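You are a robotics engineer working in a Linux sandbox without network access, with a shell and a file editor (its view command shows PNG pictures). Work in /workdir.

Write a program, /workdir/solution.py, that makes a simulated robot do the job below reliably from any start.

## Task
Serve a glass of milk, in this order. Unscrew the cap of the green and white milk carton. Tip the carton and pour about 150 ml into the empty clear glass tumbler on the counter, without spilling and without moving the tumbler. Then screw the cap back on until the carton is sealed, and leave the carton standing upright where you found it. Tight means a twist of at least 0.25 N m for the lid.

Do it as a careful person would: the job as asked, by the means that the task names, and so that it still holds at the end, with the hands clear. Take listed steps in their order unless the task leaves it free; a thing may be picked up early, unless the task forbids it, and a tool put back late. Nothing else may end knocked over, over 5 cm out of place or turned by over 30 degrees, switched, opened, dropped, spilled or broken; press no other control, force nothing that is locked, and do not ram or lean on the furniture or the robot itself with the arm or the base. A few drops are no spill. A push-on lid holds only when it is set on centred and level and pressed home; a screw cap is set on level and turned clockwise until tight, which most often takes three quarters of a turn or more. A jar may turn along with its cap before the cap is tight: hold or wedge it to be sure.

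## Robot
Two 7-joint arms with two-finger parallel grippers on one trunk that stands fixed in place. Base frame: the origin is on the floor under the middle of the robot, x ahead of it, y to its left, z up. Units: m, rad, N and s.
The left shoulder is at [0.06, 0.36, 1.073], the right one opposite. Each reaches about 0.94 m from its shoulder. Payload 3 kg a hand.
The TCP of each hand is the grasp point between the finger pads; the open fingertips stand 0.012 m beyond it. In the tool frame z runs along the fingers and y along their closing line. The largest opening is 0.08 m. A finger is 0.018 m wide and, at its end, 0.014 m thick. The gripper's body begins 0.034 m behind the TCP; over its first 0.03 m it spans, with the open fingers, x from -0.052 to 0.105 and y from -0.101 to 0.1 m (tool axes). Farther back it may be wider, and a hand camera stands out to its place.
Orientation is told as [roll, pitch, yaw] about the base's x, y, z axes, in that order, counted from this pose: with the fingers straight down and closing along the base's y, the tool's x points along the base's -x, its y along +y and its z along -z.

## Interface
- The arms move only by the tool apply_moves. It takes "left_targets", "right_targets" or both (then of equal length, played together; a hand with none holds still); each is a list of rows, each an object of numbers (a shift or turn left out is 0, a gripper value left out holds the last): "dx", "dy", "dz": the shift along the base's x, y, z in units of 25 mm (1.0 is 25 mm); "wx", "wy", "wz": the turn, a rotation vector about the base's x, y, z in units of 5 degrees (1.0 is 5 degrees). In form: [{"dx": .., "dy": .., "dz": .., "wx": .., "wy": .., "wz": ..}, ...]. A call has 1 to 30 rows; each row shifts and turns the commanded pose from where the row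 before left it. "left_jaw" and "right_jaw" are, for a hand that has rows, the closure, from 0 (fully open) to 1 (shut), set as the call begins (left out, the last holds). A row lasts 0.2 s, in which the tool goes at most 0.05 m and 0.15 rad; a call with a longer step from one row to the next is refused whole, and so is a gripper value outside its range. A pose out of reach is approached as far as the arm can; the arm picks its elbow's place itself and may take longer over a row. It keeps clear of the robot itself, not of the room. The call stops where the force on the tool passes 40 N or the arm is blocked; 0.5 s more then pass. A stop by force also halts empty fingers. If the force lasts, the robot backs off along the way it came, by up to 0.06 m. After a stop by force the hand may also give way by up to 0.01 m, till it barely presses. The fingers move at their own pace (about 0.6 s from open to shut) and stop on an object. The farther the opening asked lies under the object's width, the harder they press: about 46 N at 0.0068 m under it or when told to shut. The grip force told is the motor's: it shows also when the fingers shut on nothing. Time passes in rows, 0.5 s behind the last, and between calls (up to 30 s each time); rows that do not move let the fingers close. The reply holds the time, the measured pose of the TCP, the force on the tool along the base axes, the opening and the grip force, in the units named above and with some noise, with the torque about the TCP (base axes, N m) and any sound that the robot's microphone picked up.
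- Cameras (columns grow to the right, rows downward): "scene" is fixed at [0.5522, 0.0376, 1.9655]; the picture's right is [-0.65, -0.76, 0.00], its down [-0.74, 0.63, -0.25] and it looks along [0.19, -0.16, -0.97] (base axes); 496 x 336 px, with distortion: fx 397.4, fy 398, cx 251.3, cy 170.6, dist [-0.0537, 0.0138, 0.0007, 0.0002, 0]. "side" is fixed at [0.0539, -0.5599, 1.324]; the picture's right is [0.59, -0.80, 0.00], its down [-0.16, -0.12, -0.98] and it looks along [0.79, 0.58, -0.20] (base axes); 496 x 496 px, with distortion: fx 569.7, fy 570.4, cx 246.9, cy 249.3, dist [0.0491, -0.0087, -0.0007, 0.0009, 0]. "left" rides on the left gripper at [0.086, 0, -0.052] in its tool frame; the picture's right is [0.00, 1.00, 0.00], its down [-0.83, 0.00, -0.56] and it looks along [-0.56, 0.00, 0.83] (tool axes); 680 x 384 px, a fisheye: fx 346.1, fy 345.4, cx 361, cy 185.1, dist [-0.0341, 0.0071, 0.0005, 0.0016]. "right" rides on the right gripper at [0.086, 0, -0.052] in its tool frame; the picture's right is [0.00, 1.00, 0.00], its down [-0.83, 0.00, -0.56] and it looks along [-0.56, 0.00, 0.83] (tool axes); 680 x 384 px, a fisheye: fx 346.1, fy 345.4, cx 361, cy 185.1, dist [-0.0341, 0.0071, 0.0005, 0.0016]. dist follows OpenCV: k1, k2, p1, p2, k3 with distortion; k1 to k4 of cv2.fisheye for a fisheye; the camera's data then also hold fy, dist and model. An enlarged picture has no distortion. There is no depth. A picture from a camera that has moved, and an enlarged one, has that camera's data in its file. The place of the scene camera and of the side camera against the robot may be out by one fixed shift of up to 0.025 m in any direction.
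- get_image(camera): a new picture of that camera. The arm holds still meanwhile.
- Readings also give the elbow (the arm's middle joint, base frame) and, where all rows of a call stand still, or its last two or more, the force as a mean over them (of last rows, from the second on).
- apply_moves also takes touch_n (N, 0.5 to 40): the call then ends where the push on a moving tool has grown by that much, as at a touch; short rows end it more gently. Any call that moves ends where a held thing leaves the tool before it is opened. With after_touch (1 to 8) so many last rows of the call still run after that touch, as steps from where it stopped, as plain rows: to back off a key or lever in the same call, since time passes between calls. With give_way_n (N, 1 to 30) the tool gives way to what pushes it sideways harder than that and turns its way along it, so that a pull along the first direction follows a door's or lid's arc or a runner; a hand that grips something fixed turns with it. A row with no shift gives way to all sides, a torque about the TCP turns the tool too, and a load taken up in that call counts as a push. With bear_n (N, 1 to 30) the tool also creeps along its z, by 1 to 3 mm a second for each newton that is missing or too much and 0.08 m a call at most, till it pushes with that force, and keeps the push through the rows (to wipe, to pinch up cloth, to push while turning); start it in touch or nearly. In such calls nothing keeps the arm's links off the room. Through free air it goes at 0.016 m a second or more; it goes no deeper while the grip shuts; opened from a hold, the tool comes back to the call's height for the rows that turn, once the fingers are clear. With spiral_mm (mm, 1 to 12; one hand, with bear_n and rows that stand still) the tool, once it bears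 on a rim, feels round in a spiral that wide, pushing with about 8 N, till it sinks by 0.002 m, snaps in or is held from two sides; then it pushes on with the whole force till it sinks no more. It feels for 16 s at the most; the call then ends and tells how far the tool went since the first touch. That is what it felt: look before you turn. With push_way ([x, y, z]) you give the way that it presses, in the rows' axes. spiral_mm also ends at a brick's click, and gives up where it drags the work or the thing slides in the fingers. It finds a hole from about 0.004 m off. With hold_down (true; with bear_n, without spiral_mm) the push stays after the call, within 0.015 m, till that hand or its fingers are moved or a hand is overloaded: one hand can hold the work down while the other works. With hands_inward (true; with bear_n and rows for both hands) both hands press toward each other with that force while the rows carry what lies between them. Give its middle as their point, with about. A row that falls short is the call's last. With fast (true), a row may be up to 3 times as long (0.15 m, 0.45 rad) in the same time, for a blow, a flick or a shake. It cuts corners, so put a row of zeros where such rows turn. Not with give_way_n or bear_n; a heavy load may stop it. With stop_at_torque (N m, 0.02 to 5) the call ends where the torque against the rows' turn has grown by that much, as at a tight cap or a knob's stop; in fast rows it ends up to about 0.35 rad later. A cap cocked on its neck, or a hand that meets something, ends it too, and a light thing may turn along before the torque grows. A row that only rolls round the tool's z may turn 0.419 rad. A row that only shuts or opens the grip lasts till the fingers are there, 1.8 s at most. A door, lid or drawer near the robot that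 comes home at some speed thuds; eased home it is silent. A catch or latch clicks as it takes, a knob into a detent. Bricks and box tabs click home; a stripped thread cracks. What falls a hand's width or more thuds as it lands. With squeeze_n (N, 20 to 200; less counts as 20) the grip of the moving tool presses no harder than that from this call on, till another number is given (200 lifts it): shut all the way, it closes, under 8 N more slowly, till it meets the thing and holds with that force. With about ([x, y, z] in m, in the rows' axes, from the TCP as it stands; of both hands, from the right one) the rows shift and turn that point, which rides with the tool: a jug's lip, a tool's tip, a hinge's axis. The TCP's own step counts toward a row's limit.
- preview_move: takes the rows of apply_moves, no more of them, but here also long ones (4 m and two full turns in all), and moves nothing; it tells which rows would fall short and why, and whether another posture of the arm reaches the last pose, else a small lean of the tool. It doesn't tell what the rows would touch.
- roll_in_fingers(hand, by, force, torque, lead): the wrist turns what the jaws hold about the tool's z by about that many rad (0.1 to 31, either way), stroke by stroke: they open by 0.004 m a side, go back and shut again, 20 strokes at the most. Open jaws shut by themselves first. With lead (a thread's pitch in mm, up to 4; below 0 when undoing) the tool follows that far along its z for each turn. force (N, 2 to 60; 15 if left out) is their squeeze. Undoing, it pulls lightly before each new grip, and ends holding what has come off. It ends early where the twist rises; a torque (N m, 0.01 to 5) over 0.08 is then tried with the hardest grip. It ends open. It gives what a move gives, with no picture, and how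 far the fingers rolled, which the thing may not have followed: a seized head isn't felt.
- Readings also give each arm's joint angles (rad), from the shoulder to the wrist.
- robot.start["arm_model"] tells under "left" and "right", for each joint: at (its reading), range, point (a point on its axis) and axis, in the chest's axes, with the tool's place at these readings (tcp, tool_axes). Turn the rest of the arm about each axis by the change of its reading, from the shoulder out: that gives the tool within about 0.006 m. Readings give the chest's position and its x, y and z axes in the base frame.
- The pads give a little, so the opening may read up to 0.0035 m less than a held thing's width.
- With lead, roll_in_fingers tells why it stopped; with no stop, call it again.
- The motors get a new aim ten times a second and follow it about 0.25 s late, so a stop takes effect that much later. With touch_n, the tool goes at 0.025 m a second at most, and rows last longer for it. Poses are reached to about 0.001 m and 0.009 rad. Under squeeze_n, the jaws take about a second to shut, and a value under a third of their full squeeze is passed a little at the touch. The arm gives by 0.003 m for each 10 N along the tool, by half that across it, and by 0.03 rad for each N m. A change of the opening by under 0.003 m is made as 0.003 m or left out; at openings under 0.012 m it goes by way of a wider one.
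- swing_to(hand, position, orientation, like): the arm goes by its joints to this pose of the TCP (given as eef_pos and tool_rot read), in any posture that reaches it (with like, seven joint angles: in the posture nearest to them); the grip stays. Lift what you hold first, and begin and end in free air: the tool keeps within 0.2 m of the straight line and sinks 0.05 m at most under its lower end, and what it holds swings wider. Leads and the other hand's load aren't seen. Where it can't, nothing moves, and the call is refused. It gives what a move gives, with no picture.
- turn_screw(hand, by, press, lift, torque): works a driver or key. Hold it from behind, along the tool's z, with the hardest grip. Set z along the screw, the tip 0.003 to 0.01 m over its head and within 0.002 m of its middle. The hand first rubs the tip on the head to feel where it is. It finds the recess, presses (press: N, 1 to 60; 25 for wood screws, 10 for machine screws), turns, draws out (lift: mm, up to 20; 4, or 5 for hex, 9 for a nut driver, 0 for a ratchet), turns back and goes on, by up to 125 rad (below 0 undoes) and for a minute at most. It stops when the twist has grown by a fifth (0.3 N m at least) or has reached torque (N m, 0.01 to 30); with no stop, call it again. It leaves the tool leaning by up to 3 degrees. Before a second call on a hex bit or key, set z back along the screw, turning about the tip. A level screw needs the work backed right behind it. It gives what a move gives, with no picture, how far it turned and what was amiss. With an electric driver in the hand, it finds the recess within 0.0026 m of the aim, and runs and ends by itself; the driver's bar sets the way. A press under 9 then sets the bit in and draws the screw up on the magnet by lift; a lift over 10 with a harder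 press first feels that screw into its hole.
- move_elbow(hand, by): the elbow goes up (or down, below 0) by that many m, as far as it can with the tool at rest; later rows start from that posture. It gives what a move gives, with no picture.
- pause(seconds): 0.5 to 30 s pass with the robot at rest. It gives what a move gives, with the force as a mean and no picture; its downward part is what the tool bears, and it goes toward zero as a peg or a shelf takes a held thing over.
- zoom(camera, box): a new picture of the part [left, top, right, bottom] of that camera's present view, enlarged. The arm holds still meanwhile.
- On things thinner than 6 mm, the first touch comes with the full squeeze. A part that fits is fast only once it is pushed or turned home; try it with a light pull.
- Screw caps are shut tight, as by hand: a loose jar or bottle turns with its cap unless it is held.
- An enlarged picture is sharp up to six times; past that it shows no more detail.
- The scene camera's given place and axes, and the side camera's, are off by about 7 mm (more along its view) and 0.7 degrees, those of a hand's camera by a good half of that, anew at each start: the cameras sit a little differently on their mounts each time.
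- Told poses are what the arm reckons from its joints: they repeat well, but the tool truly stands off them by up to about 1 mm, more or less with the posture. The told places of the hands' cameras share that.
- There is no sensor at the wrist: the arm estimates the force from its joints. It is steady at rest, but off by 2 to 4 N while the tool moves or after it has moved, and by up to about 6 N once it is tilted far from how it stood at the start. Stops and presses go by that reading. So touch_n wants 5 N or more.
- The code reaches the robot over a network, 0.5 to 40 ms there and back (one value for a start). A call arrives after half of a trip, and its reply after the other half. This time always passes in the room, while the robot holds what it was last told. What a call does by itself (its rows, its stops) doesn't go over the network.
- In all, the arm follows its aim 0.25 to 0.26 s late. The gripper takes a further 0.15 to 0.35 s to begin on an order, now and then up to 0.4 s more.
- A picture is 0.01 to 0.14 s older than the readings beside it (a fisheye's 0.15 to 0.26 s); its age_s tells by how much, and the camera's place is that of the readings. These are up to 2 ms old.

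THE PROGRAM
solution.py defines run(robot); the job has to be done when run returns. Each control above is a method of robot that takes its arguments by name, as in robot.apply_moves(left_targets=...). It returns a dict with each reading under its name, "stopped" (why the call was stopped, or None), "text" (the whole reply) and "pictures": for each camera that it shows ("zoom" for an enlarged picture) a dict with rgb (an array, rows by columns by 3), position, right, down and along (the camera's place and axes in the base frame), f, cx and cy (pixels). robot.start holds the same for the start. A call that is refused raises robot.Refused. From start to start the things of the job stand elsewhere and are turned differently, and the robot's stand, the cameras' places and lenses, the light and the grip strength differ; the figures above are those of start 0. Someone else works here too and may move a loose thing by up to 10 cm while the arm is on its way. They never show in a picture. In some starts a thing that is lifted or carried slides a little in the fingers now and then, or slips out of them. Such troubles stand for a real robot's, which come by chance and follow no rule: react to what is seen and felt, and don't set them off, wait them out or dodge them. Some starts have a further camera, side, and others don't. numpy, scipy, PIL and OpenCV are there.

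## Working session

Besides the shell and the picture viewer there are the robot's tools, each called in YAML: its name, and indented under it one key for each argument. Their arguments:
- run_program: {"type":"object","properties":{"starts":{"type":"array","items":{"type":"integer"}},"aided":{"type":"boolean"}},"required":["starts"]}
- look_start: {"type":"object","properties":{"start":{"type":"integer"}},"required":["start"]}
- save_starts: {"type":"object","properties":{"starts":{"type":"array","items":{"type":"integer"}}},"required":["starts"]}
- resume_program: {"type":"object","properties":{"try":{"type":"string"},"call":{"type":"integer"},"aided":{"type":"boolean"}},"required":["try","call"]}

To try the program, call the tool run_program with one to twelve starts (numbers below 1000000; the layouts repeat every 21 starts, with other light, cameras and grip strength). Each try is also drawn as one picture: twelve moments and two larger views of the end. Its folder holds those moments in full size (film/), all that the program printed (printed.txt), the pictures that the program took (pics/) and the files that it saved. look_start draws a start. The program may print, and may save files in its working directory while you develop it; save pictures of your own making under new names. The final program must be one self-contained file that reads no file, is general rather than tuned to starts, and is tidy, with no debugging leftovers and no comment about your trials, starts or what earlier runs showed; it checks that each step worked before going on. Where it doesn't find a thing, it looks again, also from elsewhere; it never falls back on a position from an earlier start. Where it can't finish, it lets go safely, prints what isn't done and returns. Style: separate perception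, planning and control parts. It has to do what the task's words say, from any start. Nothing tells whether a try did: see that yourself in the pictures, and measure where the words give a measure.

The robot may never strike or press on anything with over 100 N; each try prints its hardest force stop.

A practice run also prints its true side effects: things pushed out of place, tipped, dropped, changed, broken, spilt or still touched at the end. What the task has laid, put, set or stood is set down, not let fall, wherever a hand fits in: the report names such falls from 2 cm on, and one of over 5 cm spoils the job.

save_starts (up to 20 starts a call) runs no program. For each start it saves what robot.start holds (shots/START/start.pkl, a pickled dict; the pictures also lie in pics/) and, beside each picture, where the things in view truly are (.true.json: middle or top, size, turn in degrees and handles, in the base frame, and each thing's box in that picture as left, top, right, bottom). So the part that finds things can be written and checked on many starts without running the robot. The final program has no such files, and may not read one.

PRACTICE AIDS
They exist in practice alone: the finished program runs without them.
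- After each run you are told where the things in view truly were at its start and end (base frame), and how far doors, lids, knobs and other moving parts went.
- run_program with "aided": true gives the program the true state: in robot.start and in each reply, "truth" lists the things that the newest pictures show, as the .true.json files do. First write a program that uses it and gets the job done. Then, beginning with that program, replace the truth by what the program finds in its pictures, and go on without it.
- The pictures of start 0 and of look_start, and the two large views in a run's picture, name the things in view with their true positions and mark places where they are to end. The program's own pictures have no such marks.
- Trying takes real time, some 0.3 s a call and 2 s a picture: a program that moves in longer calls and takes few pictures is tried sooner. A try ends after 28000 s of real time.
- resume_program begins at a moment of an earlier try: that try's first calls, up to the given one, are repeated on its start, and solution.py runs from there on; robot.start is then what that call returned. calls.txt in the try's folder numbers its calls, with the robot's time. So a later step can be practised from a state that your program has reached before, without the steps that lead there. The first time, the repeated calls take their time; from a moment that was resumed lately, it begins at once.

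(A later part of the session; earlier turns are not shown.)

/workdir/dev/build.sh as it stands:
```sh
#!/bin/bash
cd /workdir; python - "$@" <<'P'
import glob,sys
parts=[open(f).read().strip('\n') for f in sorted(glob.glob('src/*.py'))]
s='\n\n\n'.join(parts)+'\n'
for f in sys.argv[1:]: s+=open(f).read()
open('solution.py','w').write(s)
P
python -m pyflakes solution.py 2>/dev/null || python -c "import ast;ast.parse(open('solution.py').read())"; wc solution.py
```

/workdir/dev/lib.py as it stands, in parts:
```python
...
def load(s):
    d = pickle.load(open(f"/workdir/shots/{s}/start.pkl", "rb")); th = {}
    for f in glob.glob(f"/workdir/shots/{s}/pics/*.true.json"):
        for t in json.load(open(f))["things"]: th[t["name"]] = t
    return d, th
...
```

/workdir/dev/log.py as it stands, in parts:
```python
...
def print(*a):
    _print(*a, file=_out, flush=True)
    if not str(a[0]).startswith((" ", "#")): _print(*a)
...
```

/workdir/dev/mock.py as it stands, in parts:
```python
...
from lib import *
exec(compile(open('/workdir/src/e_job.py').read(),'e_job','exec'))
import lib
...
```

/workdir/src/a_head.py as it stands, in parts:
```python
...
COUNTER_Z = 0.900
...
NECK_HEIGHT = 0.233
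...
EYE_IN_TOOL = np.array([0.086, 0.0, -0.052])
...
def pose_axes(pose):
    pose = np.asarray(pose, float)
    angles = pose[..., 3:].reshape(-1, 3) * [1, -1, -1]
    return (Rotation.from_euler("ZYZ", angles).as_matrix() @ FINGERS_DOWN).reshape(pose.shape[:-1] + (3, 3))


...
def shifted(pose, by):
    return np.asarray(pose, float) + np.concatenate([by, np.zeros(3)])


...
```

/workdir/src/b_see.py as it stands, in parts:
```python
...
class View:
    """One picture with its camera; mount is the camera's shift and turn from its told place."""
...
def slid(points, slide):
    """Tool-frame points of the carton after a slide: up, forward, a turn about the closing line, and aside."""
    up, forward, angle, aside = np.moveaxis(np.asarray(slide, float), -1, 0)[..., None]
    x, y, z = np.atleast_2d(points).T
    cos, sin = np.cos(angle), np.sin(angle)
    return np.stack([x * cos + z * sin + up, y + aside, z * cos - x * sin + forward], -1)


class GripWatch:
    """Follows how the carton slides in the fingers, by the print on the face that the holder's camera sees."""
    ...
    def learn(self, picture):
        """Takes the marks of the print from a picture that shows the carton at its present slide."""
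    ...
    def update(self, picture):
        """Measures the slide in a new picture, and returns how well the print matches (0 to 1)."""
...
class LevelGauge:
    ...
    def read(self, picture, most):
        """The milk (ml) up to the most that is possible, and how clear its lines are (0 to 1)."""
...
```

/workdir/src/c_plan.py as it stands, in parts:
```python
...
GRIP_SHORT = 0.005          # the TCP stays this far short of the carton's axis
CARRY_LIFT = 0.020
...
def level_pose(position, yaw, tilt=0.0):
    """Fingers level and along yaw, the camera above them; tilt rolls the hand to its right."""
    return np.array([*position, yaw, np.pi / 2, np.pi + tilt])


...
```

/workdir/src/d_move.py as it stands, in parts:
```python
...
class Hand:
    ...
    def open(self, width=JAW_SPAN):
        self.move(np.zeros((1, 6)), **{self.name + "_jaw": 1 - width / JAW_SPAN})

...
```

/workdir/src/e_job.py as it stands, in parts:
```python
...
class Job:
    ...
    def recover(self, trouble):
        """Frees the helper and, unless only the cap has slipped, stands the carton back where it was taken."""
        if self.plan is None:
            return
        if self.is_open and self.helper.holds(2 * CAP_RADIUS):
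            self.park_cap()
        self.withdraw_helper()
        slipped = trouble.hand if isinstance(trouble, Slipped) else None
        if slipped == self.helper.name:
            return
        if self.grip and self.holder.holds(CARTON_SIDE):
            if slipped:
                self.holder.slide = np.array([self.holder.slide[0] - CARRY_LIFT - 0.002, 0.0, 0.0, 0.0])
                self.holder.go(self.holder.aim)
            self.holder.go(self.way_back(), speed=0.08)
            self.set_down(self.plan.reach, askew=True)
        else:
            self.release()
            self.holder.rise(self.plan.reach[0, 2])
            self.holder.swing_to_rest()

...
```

run_program:
  starts: [213,214,215,216,217,218,219,220,221,222,223,224]

```text
start 213: the program ran to its end; ended at 321 s after 218 calls; force stops 0; side effects: none; picture: runs/039_start213/film.png
truly, at the start (base frame, m): milk carton middle [0.843, 0.102, 1.016], turned -129.0 degrees; tumbler middle [0.856, -0.163, 0.946], turned -151.0 degrees; lid middle [0.843, 0.102, 1.131], turned -129.0 degrees
truly, at the end (base frame, m): milk carton middle [0.845, 0.103, 1.016], turned -129.0 degrees; tumbler middle [0.856, -0.163, 0.946], turned -151.0 degrees
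truly, parts that move: microwave door turns from 0 (shut) to 100 (open) degrees: 0 at the start, 0 to 0 on the way, 0 at the end; microwave power dial turns from 0 (shut) to 180 (open) degrees: 180 at the start, 180 to 180 on the way, 180 at the end; microwave timer dial turns from 0 (shut) to 300 (open) degrees: 0 at the start, 0 to 0 on the way, 0 at the end; microwave turntable turns from 0 (shut) to 90 (open) degrees: 0 at the start, 0 to 0 on the way, 0 at the end
The glass holds about 149 ml.

start 214: the program ran to its end; ended at 317 s after 227 calls; force stops 0; side effects: none; picture: runs/039_start214/film.png
truly, at the start (base frame, m): milk carton middle [0.823, -0.092, 1.016], turned 81.0 degrees; tumbler middle [0.691, -0.015, 0.946], turned 76.0 degrees; lid middle [0.823, -0.092, 1.131], turned 81.0 degrees
truly, at the end (base frame, m): milk carton middle [0.82, -0.091, 1.016], turned 80.0 degrees; tumbler middle [0.691, -0.015, 0.946], turned 76.0 degrees
truly, parts that move: microwave door turns from 0 (shut) to 100 (open) degrees: 0 at the start, 0 to 0 on the way, 0 at the end; microwave power dial turns from 0 (shut) to 180 (open) degrees: 180 at the start, 180 to 180 on the way, 180 at the end; microwave timer dial turns from 0 (shut) to 300 (open) degrees: 0 at the start, 0 to 0 on the way, 0 at the end; microwave turntable turns from 0 (shut) to 90 (open) degrees: 0 at the start, 0 to 0 on the way, 0 at the end
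The glass holds about 153 ml.

start 215: the program ran to its end; ended at 320 s after 226 calls; force stops 0; side effects: none; picture: runs/039_start215/film.png
truly, at the start (base frame, m): milk carton middle [0.809, 0.068, 1.016], turned -107.0 degrees; tumbler middle [0.779, -0.157, 0.946], turned 60.0 degrees; lid middle [0.809, 0.068, 1.131], turned -107.0 degrees
truly, at the end (base frame, m): milk carton middle [0.811, 0.068, 1.016], turned -108.0 degrees; tumbler middle [0.779, -0.157, 0.946], turned 60.0 degrees
truly, parts that move: microwave door turns from 0 (shut) to 100 (open) degrees: 0 at the start, 0 to 0 on the way, 0 at the end; microwave power dial turns from 0 (shut) to 180 (open) degrees: 180 at the start, 180 to 180 on the way, 180 at the end; microwave timer dial turns from 0 (shut) to 300 (open) degrees: 0 at the start, 0 to 0 on the way, 0 at the end; microwave turntable turns from 0 (shut) to 90 (open) degrees: 0 at the start, 0 to 0 on the way, 0 at the end
The glass holds about 154 ml.

start 216: the program ran to its end; ended at 321 s after 227 calls; force stops 0; side effects: none; picture: runs/039_start216/film.png
truly, at the start (base frame, m): milk carton middle [0.928, 0.106, 1.016], turned -171.0 degrees; tumbler middle [0.918, -0.121, 0.946], turned -162.0 degrees
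truly, at the end (base frame, m): milk carton middle [0.928, 0.105, 1.016], turned -172.0 degrees; tumbler middle [0.918, -0.121, 0.946], turned -162.0 degrees
truly, parts that move: microwave door turns from 0 (shut) to 100 (open) degrees: 0 at the start, 0 to 0 on the way, 0 at the end; microwave power dial turns from 0 (shut) to 180 (open) degrees: 180 at the start, 180 to 180 on the way, 180 at the end; microwave timer dial turns from 0 (shut) to 300 (open) degrees: 0 at the start, 0 to 0 on the way, 0 at the end; microwave turntable turns from 0 (shut) to 90 (open) degrees: 0 at the start, 0 to 0 on the way, 0 at the end
The glass holds about 151 ml.

start 217: the program ran to its end; ended at 313 s after 213 calls; force stops 0; side effects: none; picture: runs/039_start217/film.png
truly, at the start (base frame, m): milk carton middle [0.819, 0.094, 1.016], turned 69.0 degrees; tumbler middle [0.81, -0.198, 0.946], turned -62.0 degrees
truly, at the end (base frame, m): milk carton middle [0.818, 0.094, 1.016], turned 69.0 degrees; tumbler middle [0.81, -0.198, 0.946], turned -62.0 degrees
truly, parts that move: microwave door turns from 0 (shut) to 100 (open) degrees: 0 at the start, 0 to 0 on the way, 0 at the end; microwave power dial turns from 0 (shut) to 180 (open) degrees: 180 at the start, 180 to 180 on the way, 180 at the end; microwave timer dial turns from 0 (shut) to 300 (open) degrees: 0 at the start, 0 to 0 on the way, 0 at the end; microwave turntable turns from 0 (shut) to 90 (open) degrees: 0 at the start, 0 to 0 on the way, 0 at the end
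The glass holds about 153 ml.

start 218: the program ran to its end; ended at 314 s after 226 calls; force stops 0; side effects: none; picture: runs/039_start218/film.png
truly, at the start (base frame, m): milk carton middle [0.748, -0.02, 1.016], turned 40.0 degrees; tumbler middle [0.691, -0.211, 0.946], turned 178.0 degrees; lid middle [0.748, -0.02, 1.131], turned 40.0 degrees; microwave power dial middle [0.85, -0.454, 1.094], turned to 180.0 degrees (shut 0.0, open 180.0); microwave door middle [0.878, -0.224, 1.041], turned to 0.0 degrees (shut 0.0, open 100.0)
truly, at the end (base frame, m): milk carton middle [0.748, -0.022, 1.016], turned 40.0 degrees; tumbler middle [0.691, -0.211, 0.946], turned 178.0 degrees
truly, parts that move: microwave power dial turns from 0 (shut) to 180 (open) degrees: 180 at the start, 180 to 180 on the way, 180 at the end; microwave door turns from 0 (shut) to 100 (open) degrees: 0 at the start, 0 to 0 on the way, 0 at the end; microwave timer dial turns from 0 (shut) to 300 (open) degrees: 0 at the start, 0 to 0 on the way, 0 at the end; microwave turntable turns from 0 (shut) to 90 (open) degrees: 0 at the start, 0 to 0 on the way, 0 at the end
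The glass holds about 156 ml.

start 219: the program ran to its end; ended at 673 s after 415 calls; force stops 0; side effects: none; picture: runs/039_start219/film.png
truly, at the start (base frame, m): milk carton middle [0.743, -0.109, 1.016], turned -36.0 degrees; tumbler middle [0.873, -0.241, 0.946], turned 46.0 degrees; lid middle [0.743, -0.109, 1.131], turned -36.0 degrees
truly, at the end (base frame, m): milk carton middle [0.744, -0.109, 1.016], turned -36.0 degrees; tumbler middle [0.873, -0.241, 0.946], turned 46.0 degrees
truly, parts that move: microwave door turns from 0 (shut) to 100 (open) degrees: 0 at the start, 0 to 0 on the way, 0 at the end; microwave power dial turns from 0 (shut) to 180 (open) degrees: 180 at the start, 180 to 180 on the way, 180 at the end; microwave timer dial turns from 0 (shut) to 300 (open) degrees: 0 at the start, 0 to 0 on the way, 0 at the end; microwave turntable turns from 0 (shut) to 90 (open) degrees: 0 at the start, 0 to 0 on the way, 0 at the end
An attempt to unscrew the cap was broken off: what the right hand held has slipped.
An attempt to unscrew the cap was broken off: what the right hand held has slipped.
An attempt to put the carton back was broken off: what the right hand held has slipped.
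The glass holds about 154 ml.

start 220: the program ran to its end; ended at 326 s after 223 calls; force stops 0; side effects: none; picture: runs/039_start220/film.png
truly, at the start (base frame, m): milk carton middle [0.846, 0.066, 1.016], turned -100.0 degrees; tumbler middle [0.788, -0.258, 0.946], turned -96.0 degrees
truly, at the end (base frame, m): milk carton middle [0.843, 0.068, 1.016], turned -101.0 degrees; tumbler middle [0.788, -0.258, 0.946], turned -96.0 degrees
truly, parts that move: microwave door turns from 0 (shut) to 100 (open) degrees: 0 at the start, 0 to 0 on the way, 0 at the end; microwave power dial turns from 0 (shut) to 180 (open) degrees: 180 at the start, 180 to 180 on the way, 180 at the end; microwave timer dial turns from 0 (shut) to 300 (open) degrees: 0 at the start, 0 to 0 on the way, 0 at the end; microwave turntable turns from 0 (shut) to 90 (open) degrees: 0 at the start, 0 to 0 on the way, 0 at the end
The glass holds about 154 ml.

start 221: the program ran to its end; ended at 306 s after 211 calls; force stops 0; side effects: none; picture: runs/039_start221/film.png
truly, at the start (base frame, m): milk carton middle [0.778, 0.069, 1.016], turned -57.0 degrees; tumbler middle [0.774, -0.247, 0.946], turned -137.0 degrees; microwave power dial middle [0.9, -0.404, 1.094], turned to 180.0 degrees (shut 0.0, open 180.0); lid middle [0.778, 0.069, 1.131], turned -57.0 degrees; microwave door middle [0.928, -0.174, 1.041], turned to 0.0 degrees (shut 0.0, open 100.0); microwave timer dial middle [0.9, -0.404, 0.997], turned to 0.0 degrees (shut 0.0, open 300.0)
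truly, at the end (base frame, m): milk carton middle [0.774, 0.065, 1.016], turned -57.0 degrees; tumbler middle [0.774, -0.247, 0.946], turned -137.0 degrees
truly, parts that move: microwave power dial turns from 0 (shut) to 180 (open) degrees: 180 at the start, 180 to 180 on the way, 180 at the end; microwave door turns from 0 (shut) to 100 (open) degrees: 0 at the start, 0 to 0 on the way, 0 at the end; microwave timer dial turns from 0 (shut) to 300 (open) degrees: 0 at the start, 0 to 0 on the way, 0 at the end; microwave turntable turns from 0 (shut) to 90 (open) degrees: 0 at the start, 0 to 0 on the way, 0 at the end
An attempt to unscrew the cap was broken off: what the right hand held has slipped.
The glass holds about 149 ml.

start 222: the program ran to its end; ended at 517 s after 335 calls; force stops 0; side effects: none; picture: runs/039_start222/film.png
truly, at the start (base frame, m): milk carton middle [0.855, 0.026, 1.016], turned -46.0 degrees; tumbler middle [0.833, -0.139, 0.946], turned -20.0 degrees; lid middle [0.855, 0.026, 1.131], turned -46.0 degrees
truly, at the end (base frame, m): milk carton middle [0.855, 0.027, 1.016], turned -46.0 degrees; tumbler middle [0.833, -0.139, 0.946], turned -20.0 degrees
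truly, parts that move: microwave door turns from 0 (shut) to 100 (open) degrees: 0 at the start, 0 to 0 on the way, 0 at the end; microwave power dial turns from 0 (shut) to 180 (open) degrees: 180 at the start, 180 to 180 on the way, 180 at the end; microwave timer dial turns from 0 (shut) to 300 (open) degrees: 0 at the start, 0 to 0 on the way, 0 at the end; microwave turntable turns from 0 (shut) to 90 (open) degrees: 0 at the start, 0 to 0 on the way, 0 at the end
The glass holds about 153 ml.

start 223: the program ran to its end; ended at 312 s after 231 calls; force stops 0; side effects: none; picture: runs/039_start223/film.png
truly, at the start (base frame, m): milk carton middle [0.76, 0.071, 1.016], turned 41.0 degrees; tumbler middle [0.694, -0.189, 0.946], turned -87.0 degrees; lid middle [0.76, 0.071, 1.131], turned 41.0 degrees
truly, at the end (base frame, m): milk carton middle [0.76, 0.07, 1.016], turned 41.0 degrees; tumbler middle [0.694, -0.189, 0.946], turned -87.0 degrees
truly, parts that move: microwave door turns from 0 (shut) to 100 (open) degrees: 0 at the start, 0 to 0 on the way, 0 at the end; microwave power dial turns from 0 (shut) to 180 (open) degrees: 180 at the start, 180 to 180 on the way, 180 at the end; microwave timer dial turns from 0 (shut) to 300 (open) degrees: 0 at the start, 0 to 0 on the way, 0 at the end; microwave turntable turns from 0 (shut) to 90 (open) degrees: 0 at the start, 0 to 0 on the way, 0 at the end
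The glass holds about 156 ml.

start 224: the program ran to its end; ended at 316 s after 216 calls; force stops 0; side effects: none; picture: runs/039_start224/film.png
truly, at the start (base frame, m): milk carton middle [0.91, 0.067, 1.016], turned -59.0 degrees; tumbler middle [0.873, -0.103, 0.946], turned 155.0 degrees
truly, at the end (base frame, m): milk carton middle [0.911, 0.069, 1.016], turned -59.0 degrees; tumbler middle [0.873, -0.103, 0.946], turned 155.0 degrees
truly, parts that move: microwave door turns from 0 (shut) to 100 (open) degrees: 0 at the start, 0 to 0 on the way, 0 at the end; microwave power dial turns from 0 (shut) to 180 (open) degrees: 180 at the start, 180 to 180 on the way, 180 at the end; microwave timer dial turns from 0 (shut) to 300 (open) degrees: 0 at the start, 0 to 0 on the way, 0 at the end; microwave turntable turns from 0 (shut) to 90 (open) degrees: 0 at the start, 0 to 0 on the way, 0 at the end
The glass holds about 149 ml.
```

View /workdir/runs/039_start221/film.png

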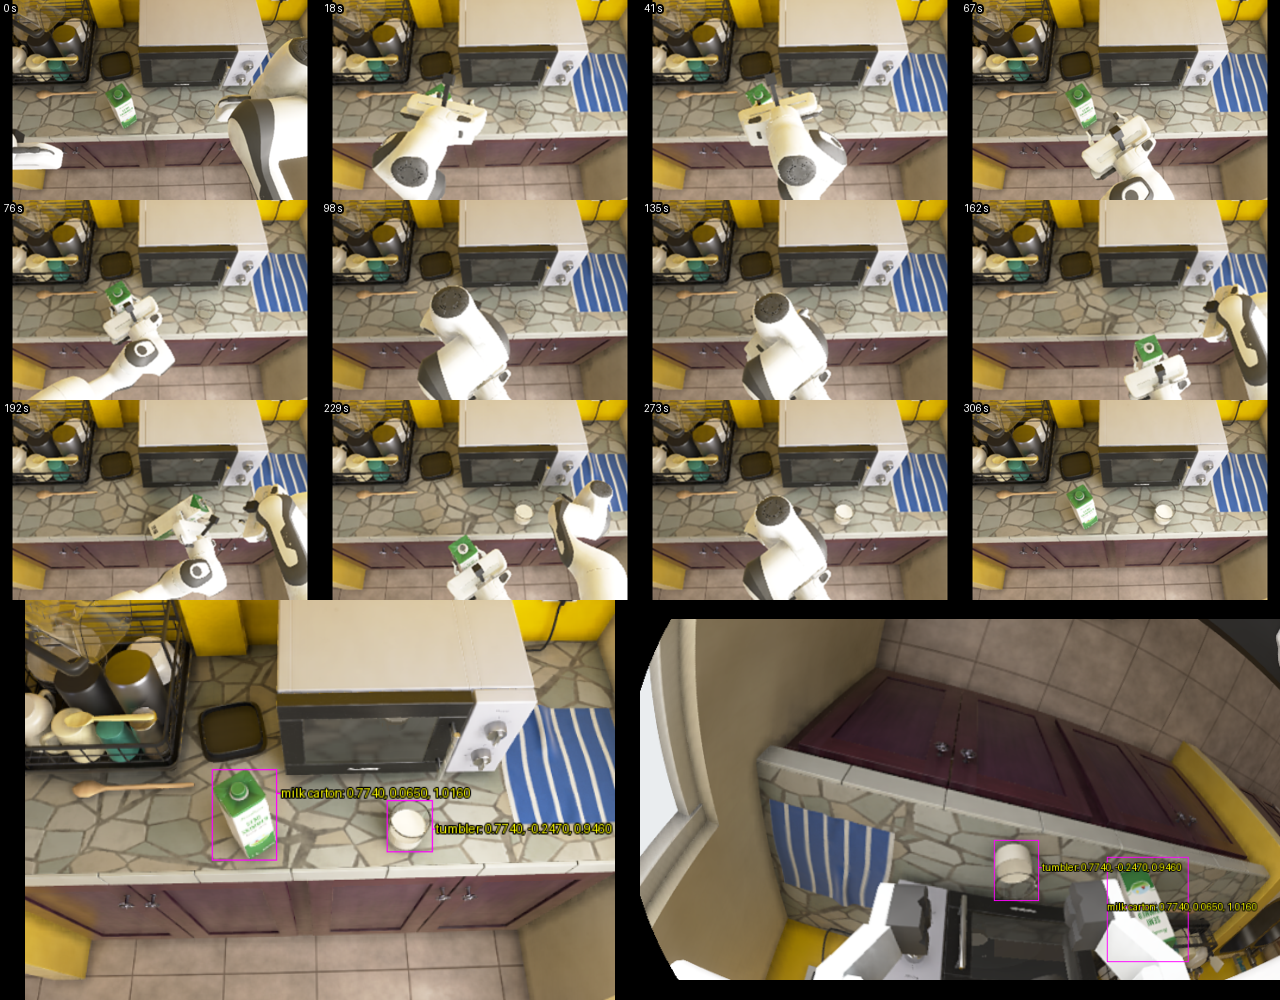

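View /workdir/runs/039_start219/film.png

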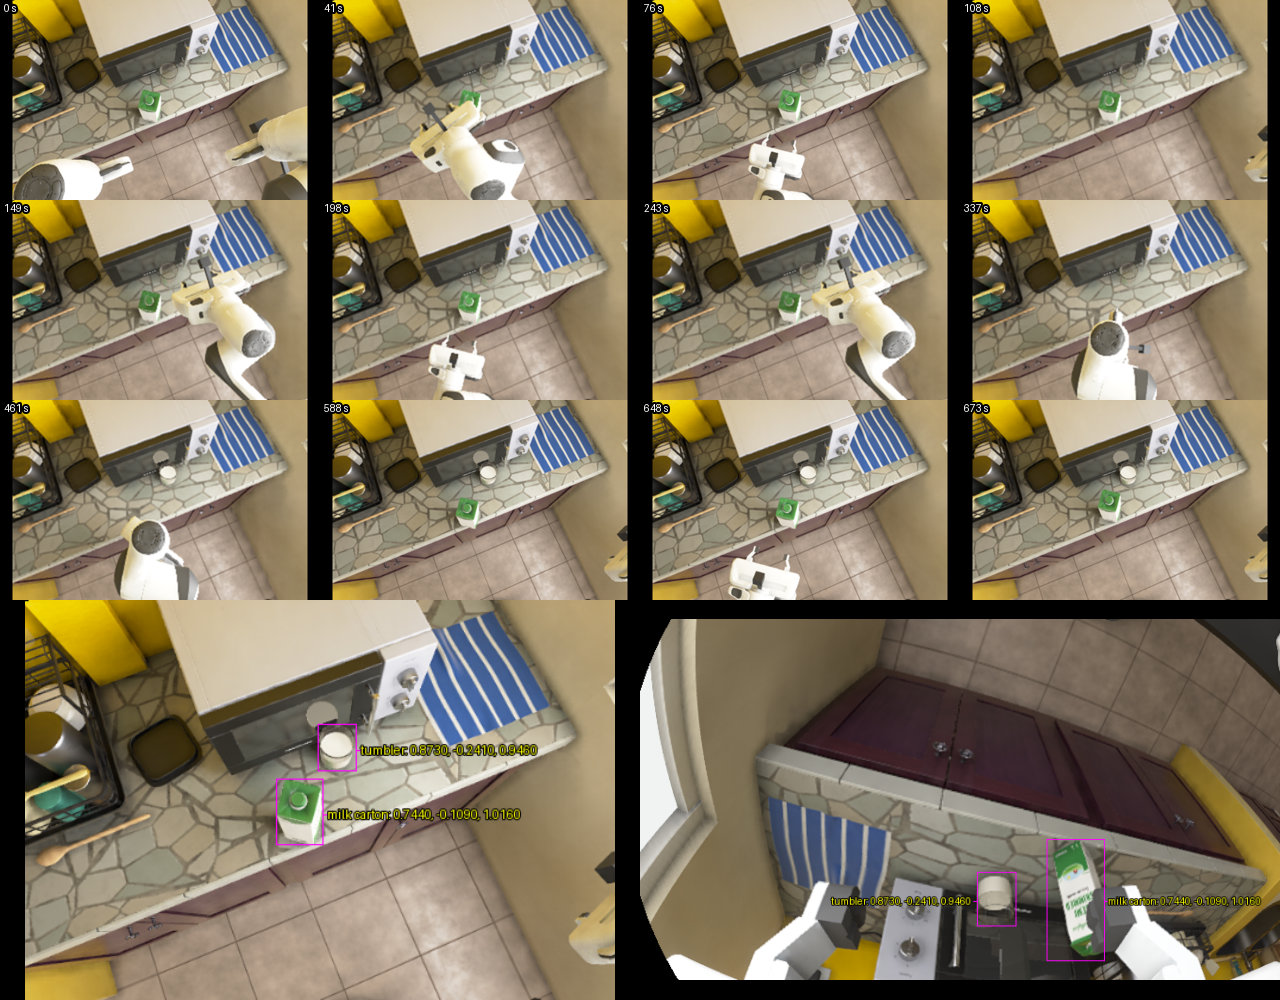

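```bash
cd /workdir/runs; ls 039_start221 039_start221/pics | tr '\n' ' '; echo; sed -n 36,100p 039_start221/calls.txt | tr '\n' ';'
```

```text
039_start221: calls.txt film film.png pics printed.txt solution.py  039_start221/pics: 000_left.json 000_left.png 000_right.json 000_right.png 000_scene.json 000_scene.png 000_side.json 000_side.png 003_scene.json 003_scene.png 005_left.json 005_left.png 007_left.json 007_left.png 010_left.json 010_left.png 013_left.json 013_left.png 015_left.json 015_left.png 020_right.json 020_right.png 023_right.json 023_right.png 025_right.json 025_right.png 028_right.json 028_right.png 030_right.json 030_right.png 037_scene.json 037_scene.png 039_left.json 039_left.png 040_scene.json 040_scene.png 042_scene.json 042_scene.png 045_left.json 045_left.png 048_left.json 048_left.png 050_left.json 050_left.png 053_left.json 053_left.png 056_left.json 056_left.png 060_left.json 060_left.png 062_right.json 062_right.png 065_right.json 065_right.png 066_left.json 066_left.png 084_right.json 084_right.png 086_right.json 086_right.png 089_left.json 089_left.png 090_right.json 090_right.png 092_left.json 092_left.png 093_right.json 093_right.png 095_left.json 095_left.png 097_left.json 097_left.png 098_right.json 098_right.png 101_right.json 101_right.png 103_right.json 103_right.png 105_right.json 105_right.png 106_left.json 106_left.png 108_right.json 108_right.png 110_right.json 110_right.png 112_right.json 112_right.png 113_left.json 113_left.png 115_right.json 115_right.png 117_right.json 117_right.png 119_right.json 119_right.png 121_right.json 121_right.png 124_right.json 124_right.png 126_right.json 126_right.png 128_right.json 128_right.png 130_right.json 130_right.png 132_right.json 132_right.png 134_right.json 134_right.png 136_right.json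 136_right.png 138_right.json 138_right.png 140_right.json 140_right.png 142_right.json 142_right.png 146_right.json 146_right.png 150_left.json 150_left.png 153_left.json 153_left.png 156_left.json 156_left.png 160_right.json 160_right.png 166_right.json 166_right.png 178_left.json 178_left.png 180_right.json 180_right.png 183_right.json 183_right.png 184_left.json 184_left.png 227_left.json 227_left.png 229_left.json 229_left.png 231_left.json 231_left.png 235_left.json 235_left.png 
36 73.1 s apply_moves;37 74.7 s apply_moves;38 74.8 s get_image;39 76.2 s apply_moves;40 76.3 s get_image;41 78.1 s apply_moves;42 78.2 s get_image;43 81.5 s apply_moves;44 81.5 s get_image;45 83.2 s apply_moves;46 84.8 s apply_moves;47 84.8 s get_image;48 86.1 s apply_moves;49 89.2 s apply_moves;50 89.2 s get_image;51 91.9 s apply_moves;52 92.0 s get_image;53 97.5 s apply_moves;54 97.6 s get_image;55 97.7 s get_image;56 101.8 s apply_moves;57 103.9 s apply_moves;58 135.3 s roll_in_fingers;59 137.2 s apply_moves;60 138.2 s apply_moves;61 143.7 s apply_moves;62 146.0 s apply_moves;63 147.7 s apply_moves;64 149.1 s apply_moves;65 150.6 s apply_moves;66 153.7 s apply_moves;67 155.1 s swing_to;68 157.9 s apply_moves;69 157.9 s get_image;70 159.7 s apply_moves;71 159.7 s get_image;72 162.5 s apply_moves;73 162.5 s get_image;74 162.7 s get_image;75 165.7 s apply_moves;76 165.7 s get_image;77 165.9 s get_image;78 167.7 s apply_moves;79 167.7 s get_image;80 169.8 s apply_moves;81 169.8 s get_image;82 170.0 s get_image;83 171.6 s apply_moves;84 171.6 s get_image;85 172.8 s apply_moves;86 172.8 s get_image;87 174.0 s apply_moves;88 174.0 s get_image;89 174.1 s get_image;90 175.4 s apply_moves;91 175.4 s get_image;92 176.2 s apply_moves;93 176.2 s get_image;94 176.9 s apply_moves;95 177.0 s get_image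;96 177.0 s get_image;97 177.9 s apply_moves;98 177.9 s get_image;99 178.7 s apply_moves;100 178.7 s get_image;
```

```bash
cd /workdir/runs; cat > /tmp/mont.py <<'E'
import sys,cv2,numpy as np,glob,os
d=sys.argv[1]; ims=[]
for n in sys.argv[2:]:
    f=glob.glob(f'{d}/pics/{int(n):03d}_*.png')[0]; im=cv2.imread(f)
    im=cv2.resize(im,(int(im.shape[1]*300/im.shape[0]),300)); im=np.pad(im,((0,0),(0,532-im.shape[1]),(0,0)))
    cv2.putText(im,os.path.basename(f),(5,20),0,0.7,(0,0,255),2); ims.append(im)
while len(ims)%3: ims.append(np.zeros_like(ims[0]))
cv2.imwrite('/workdir/v/m_'+d[-3:]+'.png',np.vstack([np.hstack(ims[i:i+3]) for i in range(0,len(ims),3)]))
E
python /tmp/mont.py 039_start221 84 146 160 166 180 235; ls 039_start219/pics | grep png | tr '\n' ' '; sed -n '315,415p' 039_start219/calls.txt | tr '\n' ';'
```

```text
000_left.png 000_right.png 000_scene.png 000_side.png 003_scene.png 005_left.png 007_left.png 010_left.png 013_left.png 015_left.png 020_right.png 023_right.png 025_right.png 028_right.png 030_right.png 037_scene.png 039_right.png 040_scene.png 042_scene.png 045_right.png 048_right.png 066_right.png 072_scene.png 074_left.png 076_left.png 079_left.png 082_left.png 084_left.png 089_right.png 091_right.png 094_right.png 096_right.png 099_right.png 105_scene.png 107_right.png 108_scene.png 110_scene.png 113_right.png 115_right.png 130_right.png 135_scene.png 137_left.png 139_left.png 141_left.png 144_left.png 146_left.png 151_right.png 153_right.png 155_right.png 157_right.png 160_right.png 166_scene.png 168_right.png 169_scene.png 171_scene.png 174_right.png 176_right.png 178_right.png 180_right.png 182_right.png 186_right.png 188_left.png 190_left.png 191_right.png 204_left.png 210_left.png 212_left.png 214_right.png 215_left.png 217_right.png 218_left.png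 220_right.png 223_right.png 224_left.png 226_left.png 228_left.png 230_left.png 231_right.png 233_left.png 235_left.png 237_left.png 238_right.png 240_left.png 242_left.png 244_left.png 246_left.png 248_left.png 250_left.png 252_left.png 254_left.png 256_left.png 258_left.png 260_left.png 263_left.png 265_left.png 267_left.png 270_left.png 274_right.png 276_right.png 279_right.png 287_left.png 299_right.png 301_left.png 303_left.png 304_right.png 349_right.png 352_right.png 354_right.png 368_right.png 373_scene.png 375_left.png 377_left.png 379_left.png 381_left.png 383_left.png 387_right.png 389_right.png 392_right.png 394_right.png 396_right.png 401_scene.png 403_left.png 405_left.png 407_left.png 409_left.png 411_left.png 415_right.png 417_right.png 419_right.png 422_right.png 424_right.png 429_scene.png 431_right.png 432_scene.png 434_scene.png 437_right.png 439_right.png 441_right.png 443_right.png 445_right.png 449_right.png 315 501.3 s apply_moves;316 501.3 s get_image;317 503.3 s apply_moves;318 504.0 s apply_moves;319 504.0 s get_image;320 507.3 s apply_moves;321 507.3 s get_image;322 508.7 s apply_moves;323 509.5 s apply_moves;324 510.2 s apply_moves;325 511.5 s apply_moves;326 512.3 s apply_moves;327 513.0 s apply_moves;328 513.9 s apply_moves;329 517.7 s apply_moves;330 518.8 s apply_moves;331 520.5 s apply_moves;332 521.8 s apply_moves;333 524.5 s apply_moves;334 524.5 s get_image;335 526.5 s apply_moves;336 529.3 s swing_to;337 530.1 s apply_moves;338 530.8 s apply_moves;339 530.8 s get_image;340 533.1 s apply_moves;341 533.1 s get_image;342 535.1 s apply_moves;343 535.1 s get_image;344 537.9 s apply_moves;345 537.9 s get_image;346 544.2 s apply_moves;347 544.2 s get_image;348 546.5 s apply_moves;349 546.6 s get_image;350 552.7 s apply_moves;351 554.1 s swing_to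;352 556.4 s apply_moves;353 556.4 s get_image;354 558.4 s apply_moves;355 558.4 s get_image;356 561.1 s apply_moves;357 561.1 s get_image;358 567.5 s apply_moves;359 567.5 s get_image;360 569.8 s apply_moves;361 569.9 s get_image;362 576.0 s apply_moves;363 577.4 s swing_to;364 587.2 s apply_moves;365 587.9 s apply_moves;366 587.9 s get_image;367 590.2 s apply_moves;368 590.2 s get_image;369 592.2 s apply_moves;370 592.2 s get_image;371 594.9 s apply_moves;372 595.0 s get_image;373 601.3 s apply_moves;374 601.3 s get_image;375 603.6 s apply_moves;376 603.7 s get_image;377 609.8 s apply_moves;378 611.2 s swing_to;379 613.5 s apply_moves;380 613.5 s get_image;381 615.5 s apply_moves;382 615.5 s get_image;383 618.2 s apply_moves;384 618.2 s get_image;385 624.6 s apply_moves;386 624.6 s get_image;387 626.9 s apply_moves;388 626.9 s get_image;389 633.1 s apply_moves;390 634.5 s swing_to;391 644.8 s apply_moves;392 647.7 s swing_to;393 647.7 s get_image;394 649.9 s apply_moves;395 649.9 s get_image;396 649.9 s get_image;397 651.6 s apply_moves;398 651.7 s get_image;399 654.0 s apply_moves;400 655.8 s apply_moves;401 655.8 s get_image;402 657.3 s apply_moves;403 657.3 s get_image;404 658.8 s apply_moves;405 658.8 s get_image;406 659.7 s apply_moves;407 659.7 s get_image;408 661.2 s apply_moves;409 661.2 s get_image;410 664.0 s apply_moves;411 665.1 s apply_moves;412 667.9 s apply_moves;413 667.9 s get_image;414 669.9 s apply_moves;415 672.8 s swing_to;
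```

View /workdir/v/m_221.png

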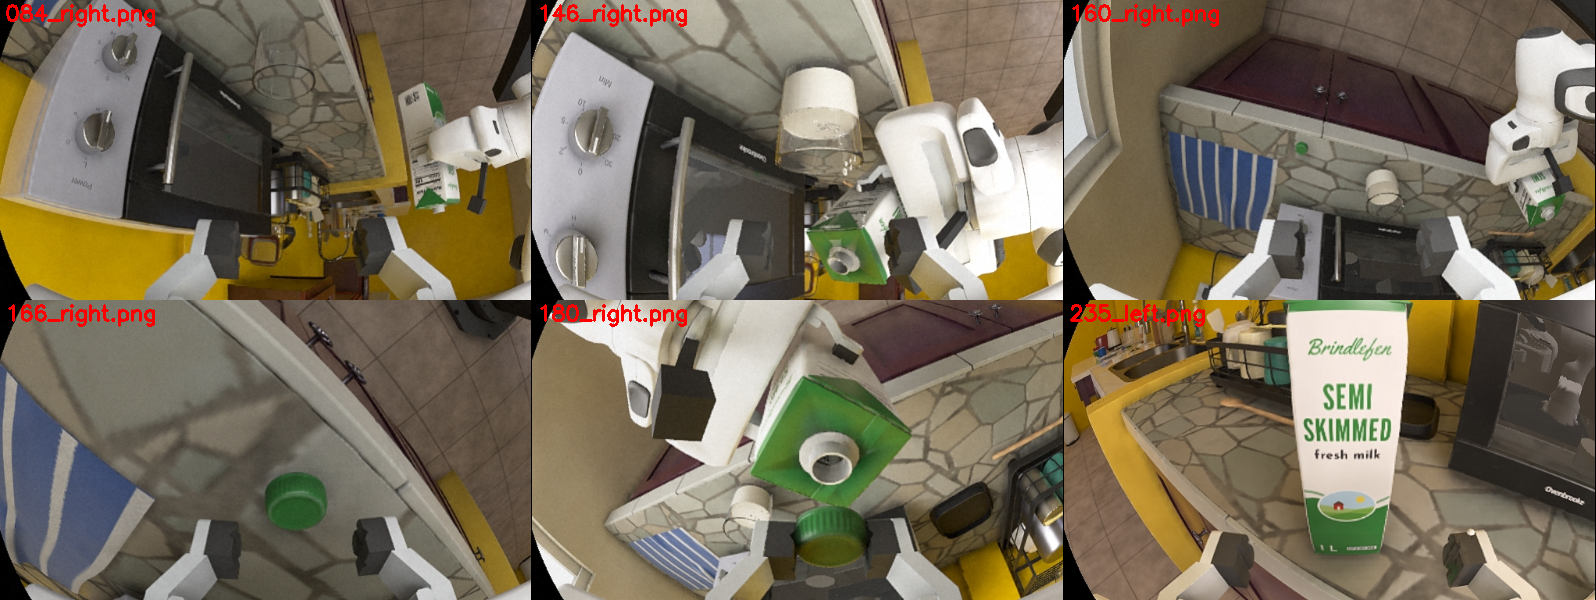

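```bash
cd /workdir/runs; python /tmp/mont.py 039_start219 45 48 66 113 115 130 349 352 354 368 373 449
```

```text
(no output)
```

View /workdir/v/m_219.png

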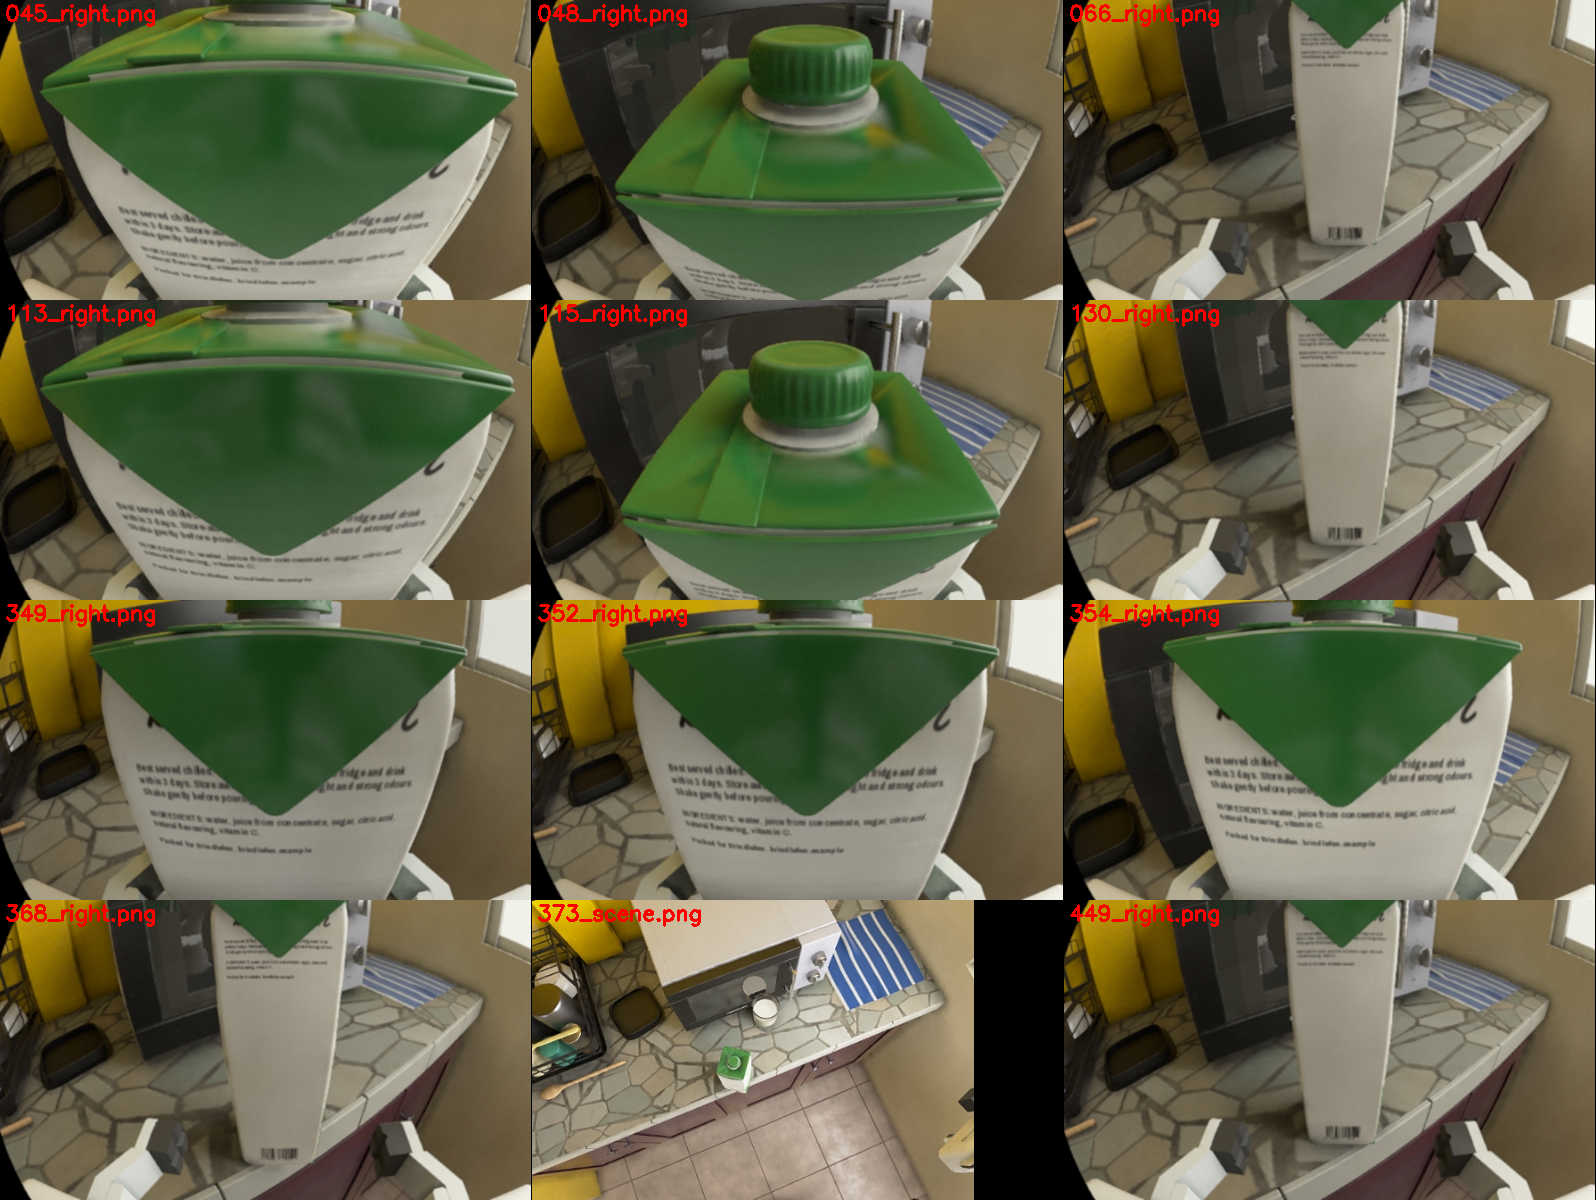

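```bash
cd /workdir/dev; cat > t60.py <<'E'
import sys,json,glob,os
from lib import *
d=sys.argv[1]; hand=sys.argv[2]; ns=[int(x) for x in sys.argv[3:]]
def pic(n):
    f=glob.glob(f'/workdir/runs/{d}/pics/{n:03d}_{hand}.png')[0]; j=json.load(open(f[:-3]+'json'))
    j['rgb']=cv2.imread(f)[...,::-1].copy(); return j
p=pic(ns[0]); print({k:v for k,v in p.items() if k!='rgb'})
right=np.array(p['right']); yaw=np.arctan2(right[1],right[0])+np.pi/2
g=level_pose(np.zeros(3),yaw); g=shifted(g,np.array(p['position'])-pose_axes(g)@EYE_IN_TOOL); print(g)
neck=np.array([NECK_HEIGHT-(g[2]-COUNTER_Z),0,GRIP_SHORT])
w=GripWatch(View(p),g,neck); held=np.zeros(4)
for n in ns[1:]:
    p=pic(n); q=w.update(p); ends=neck-[[0,0,0],[NECK_HEIGHT,0,0]]
    moved=np.linalg.norm(slid(ends,w.slide)-slid(ends,held),axis=1).max()>0.002
    print(n,f'{q:.2f}',np.round(w.slide[:2]*1000,1),round(np.degrees(w.slide[2]),1),moved,np.round(p['position'],3),'cam pitch',round(np.degrees(np.arcsin(p['along'][2])),1))
    if moved: w.learn(p); held=w.slide
E
python t60.py 039_start219 right 174 176 178 180 182 186 191 214 217 220 223 231 238 274 276 279 299 304 349 352 354; grep -n "slide" ../src_bak_1/e_job.py
```

```text
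{'position': [0.6942, -0.0734, 1.1267], 'right': [-0.5966, -0.8025, 0.0026], 'down': [-0.452, 0.3334, -0.8274], 'along': [0.6631, -0.4949, -0.5617], 'f': 346.1, 'cx': 361.0, 'cy': 185.1, 'fy': 345.4, 'dist': [-0.0341, 0.0071, 0.0005, 0.0016], 'model': 'fisheye', 'age_s': 0.208}
[ 0.736 -0.104  1.041 -0.639  1.571  3.142]
176 0.99 [-0.  0.] 0.0 False [ 0.695 -0.072  1.146] cam pitch -34.3
178 0.80 [0.1 0.2] 0.2 False [ 0.674 -0.023  1.146] cam pitch -34.5
180 0.80 [-0.   0.1] 0.1 False [ 0.538 -0.023  1.146] cam pitch -34.4
182 0.80 [-0.   0.1] 0.1 False [ 0.538 -0.029  1.146] cam pitch -34.0
186 0.79 [-0.   0.2] 0.1 False [ 0.538 -0.029  1.146] cam pitch -34.1
191 0.79 [-0.   0.1] 0.1 False [ 0.538 -0.029  1.146] cam pitch -34.0
214 0.81 [-0.1  0.1] 0.1 False [ 0.547 -0.26   1.147] cam pitch -34.1
217 0.83 [-0.1  0.1] 0.1 False [ 0.76  -0.26   1.146] cam pitch -34.1
220 0.83 [-0.2  0.1] 0.0 False [ 0.778 -0.246  1.147] cam pitch -32.5
223 0.77 [-0.1  0. ] -0.0 False [ 0.796 -0.23   1.123] cam pitch -27.0
231 0.66 [-0.  -0.4] -0.3 False [ 0.819 -0.212  1.058] cam pitch -13.5
238 0.60 [ 0.  -0.4] -0.3 False [ 0.819 -0.211  1.047] cam pitch -9.2
274 0.83 [-0.1  0.1] 0.1 False [ 0.762 -0.26   1.147] cam pitch -34.1
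276 0.66 [-2.5 -0.5] -4.9 True [ 0.547 -0.26   1.146] cam pitch -34.0
279 0.91 [-3.1 -1.1] -7.4 True [ 0.534 -0.026  1.144] cam pitch -30.8
299 0.99 [-3.1 -1.1] -7.4 False [ 0.532 -0.024  1.142] cam pitch -28.7
304 0.99 [-3.1 -1. ] -7.4 False [ 0.532 -0.024  1.142] cam pitch -28.7
349 0.88 [-3.7 -1.5] -11.1 True [ 0.531 -0.024  1.143] cam pitch -28.6
352 0.97 [-3.7 -1.5] -11.2 False [ 0.528 -0.021  1.14 ] cam pitch -25.6
354 0.90 [-4.1 -1.8] -13.4 True [ 0.685 -0.065  1.139] cam pitch -25.2
61:                self.holder.slide = np.array([self.holder.slide[0] - CARRY_LIFT - 0.002, 0.0, 0.0, 0.0])
154:        """Measures how the carton sits in the fingers and makes up for a slide; tells whether there was one."""
157:        up, forward, angle, _ = self.grip.slide
161:        moved = np.linalg.norm(slid(ends, self.grip.slide) - slid(ends, self.holder.slide), axis=1).max() > 0.002
164:            self.holder.slide = self.grip.slide
178:        self.grip, self.holder.slide = None, np.zeros(4)
```

```bash
cd /workdir; python - <<'E'
p='src/e_job.py'; s=open(p).read()
a='''                self.holder.slide = np.array([self.holder.slide[0] - CARRY_LIFT - 0.002, 0.0, 0.0, 0.0])
'''
b='''                self.holder.slide = self.holder.slide - [CARRY_LIFT + 0.002, 0, 0, 0]
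'''
assert s.count(a)==1
s=s.replace(a,b)
a='''        """Frees the helper and, unless only the cap has slipped, stands the carton back where it was taken."""
'''
b='''        """Frees the helper and, unless only the cap has slipped, stands the carton back where it was taken.

        A carton that has slipped may rest on the counter, so it is first lifted anew.
        """
'''
assert s.count(a)==1
s=s.replace(a,b)
open(p,'w').write(s)
E
dev/build.sh dev/log.py; sed -n 52,76p src/e_job.py
```

```text
 1744 10466 88008 solution.py
        return False

    def recover(self, trouble):
        """Frees the helper and, unless only the cap has slipped, stands the carton back where it was taken.

        A carton that has slipped may rest on the counter, so it is first lifted anew.
        """
        if self.plan is None:
            return
        if self.is_open and self.helper.holds(2 * CAP_RADIUS):
            self.park_cap()
        self.withdraw_helper()
        slipped = trouble.hand if isinstance(trouble, Slipped) else None
        if slipped == self.helper.name:
            return
        if self.grip and self.holder.holds(CARTON_SIDE):
            if slipped:
                self.holder.slide = self.holder.slide - [CARRY_LIFT + 0.002, 0, 0, 0]
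                self.holder.go(self.holder.aim)
            self.holder.go(self.way_back(), speed=0.08)
            self.set_down(self.plan.reach, askew=True)
        else:
            self.release()
            self.holder.rise(self.plan.reach[0, 2])
            self.holder.swing_to_rest()
```

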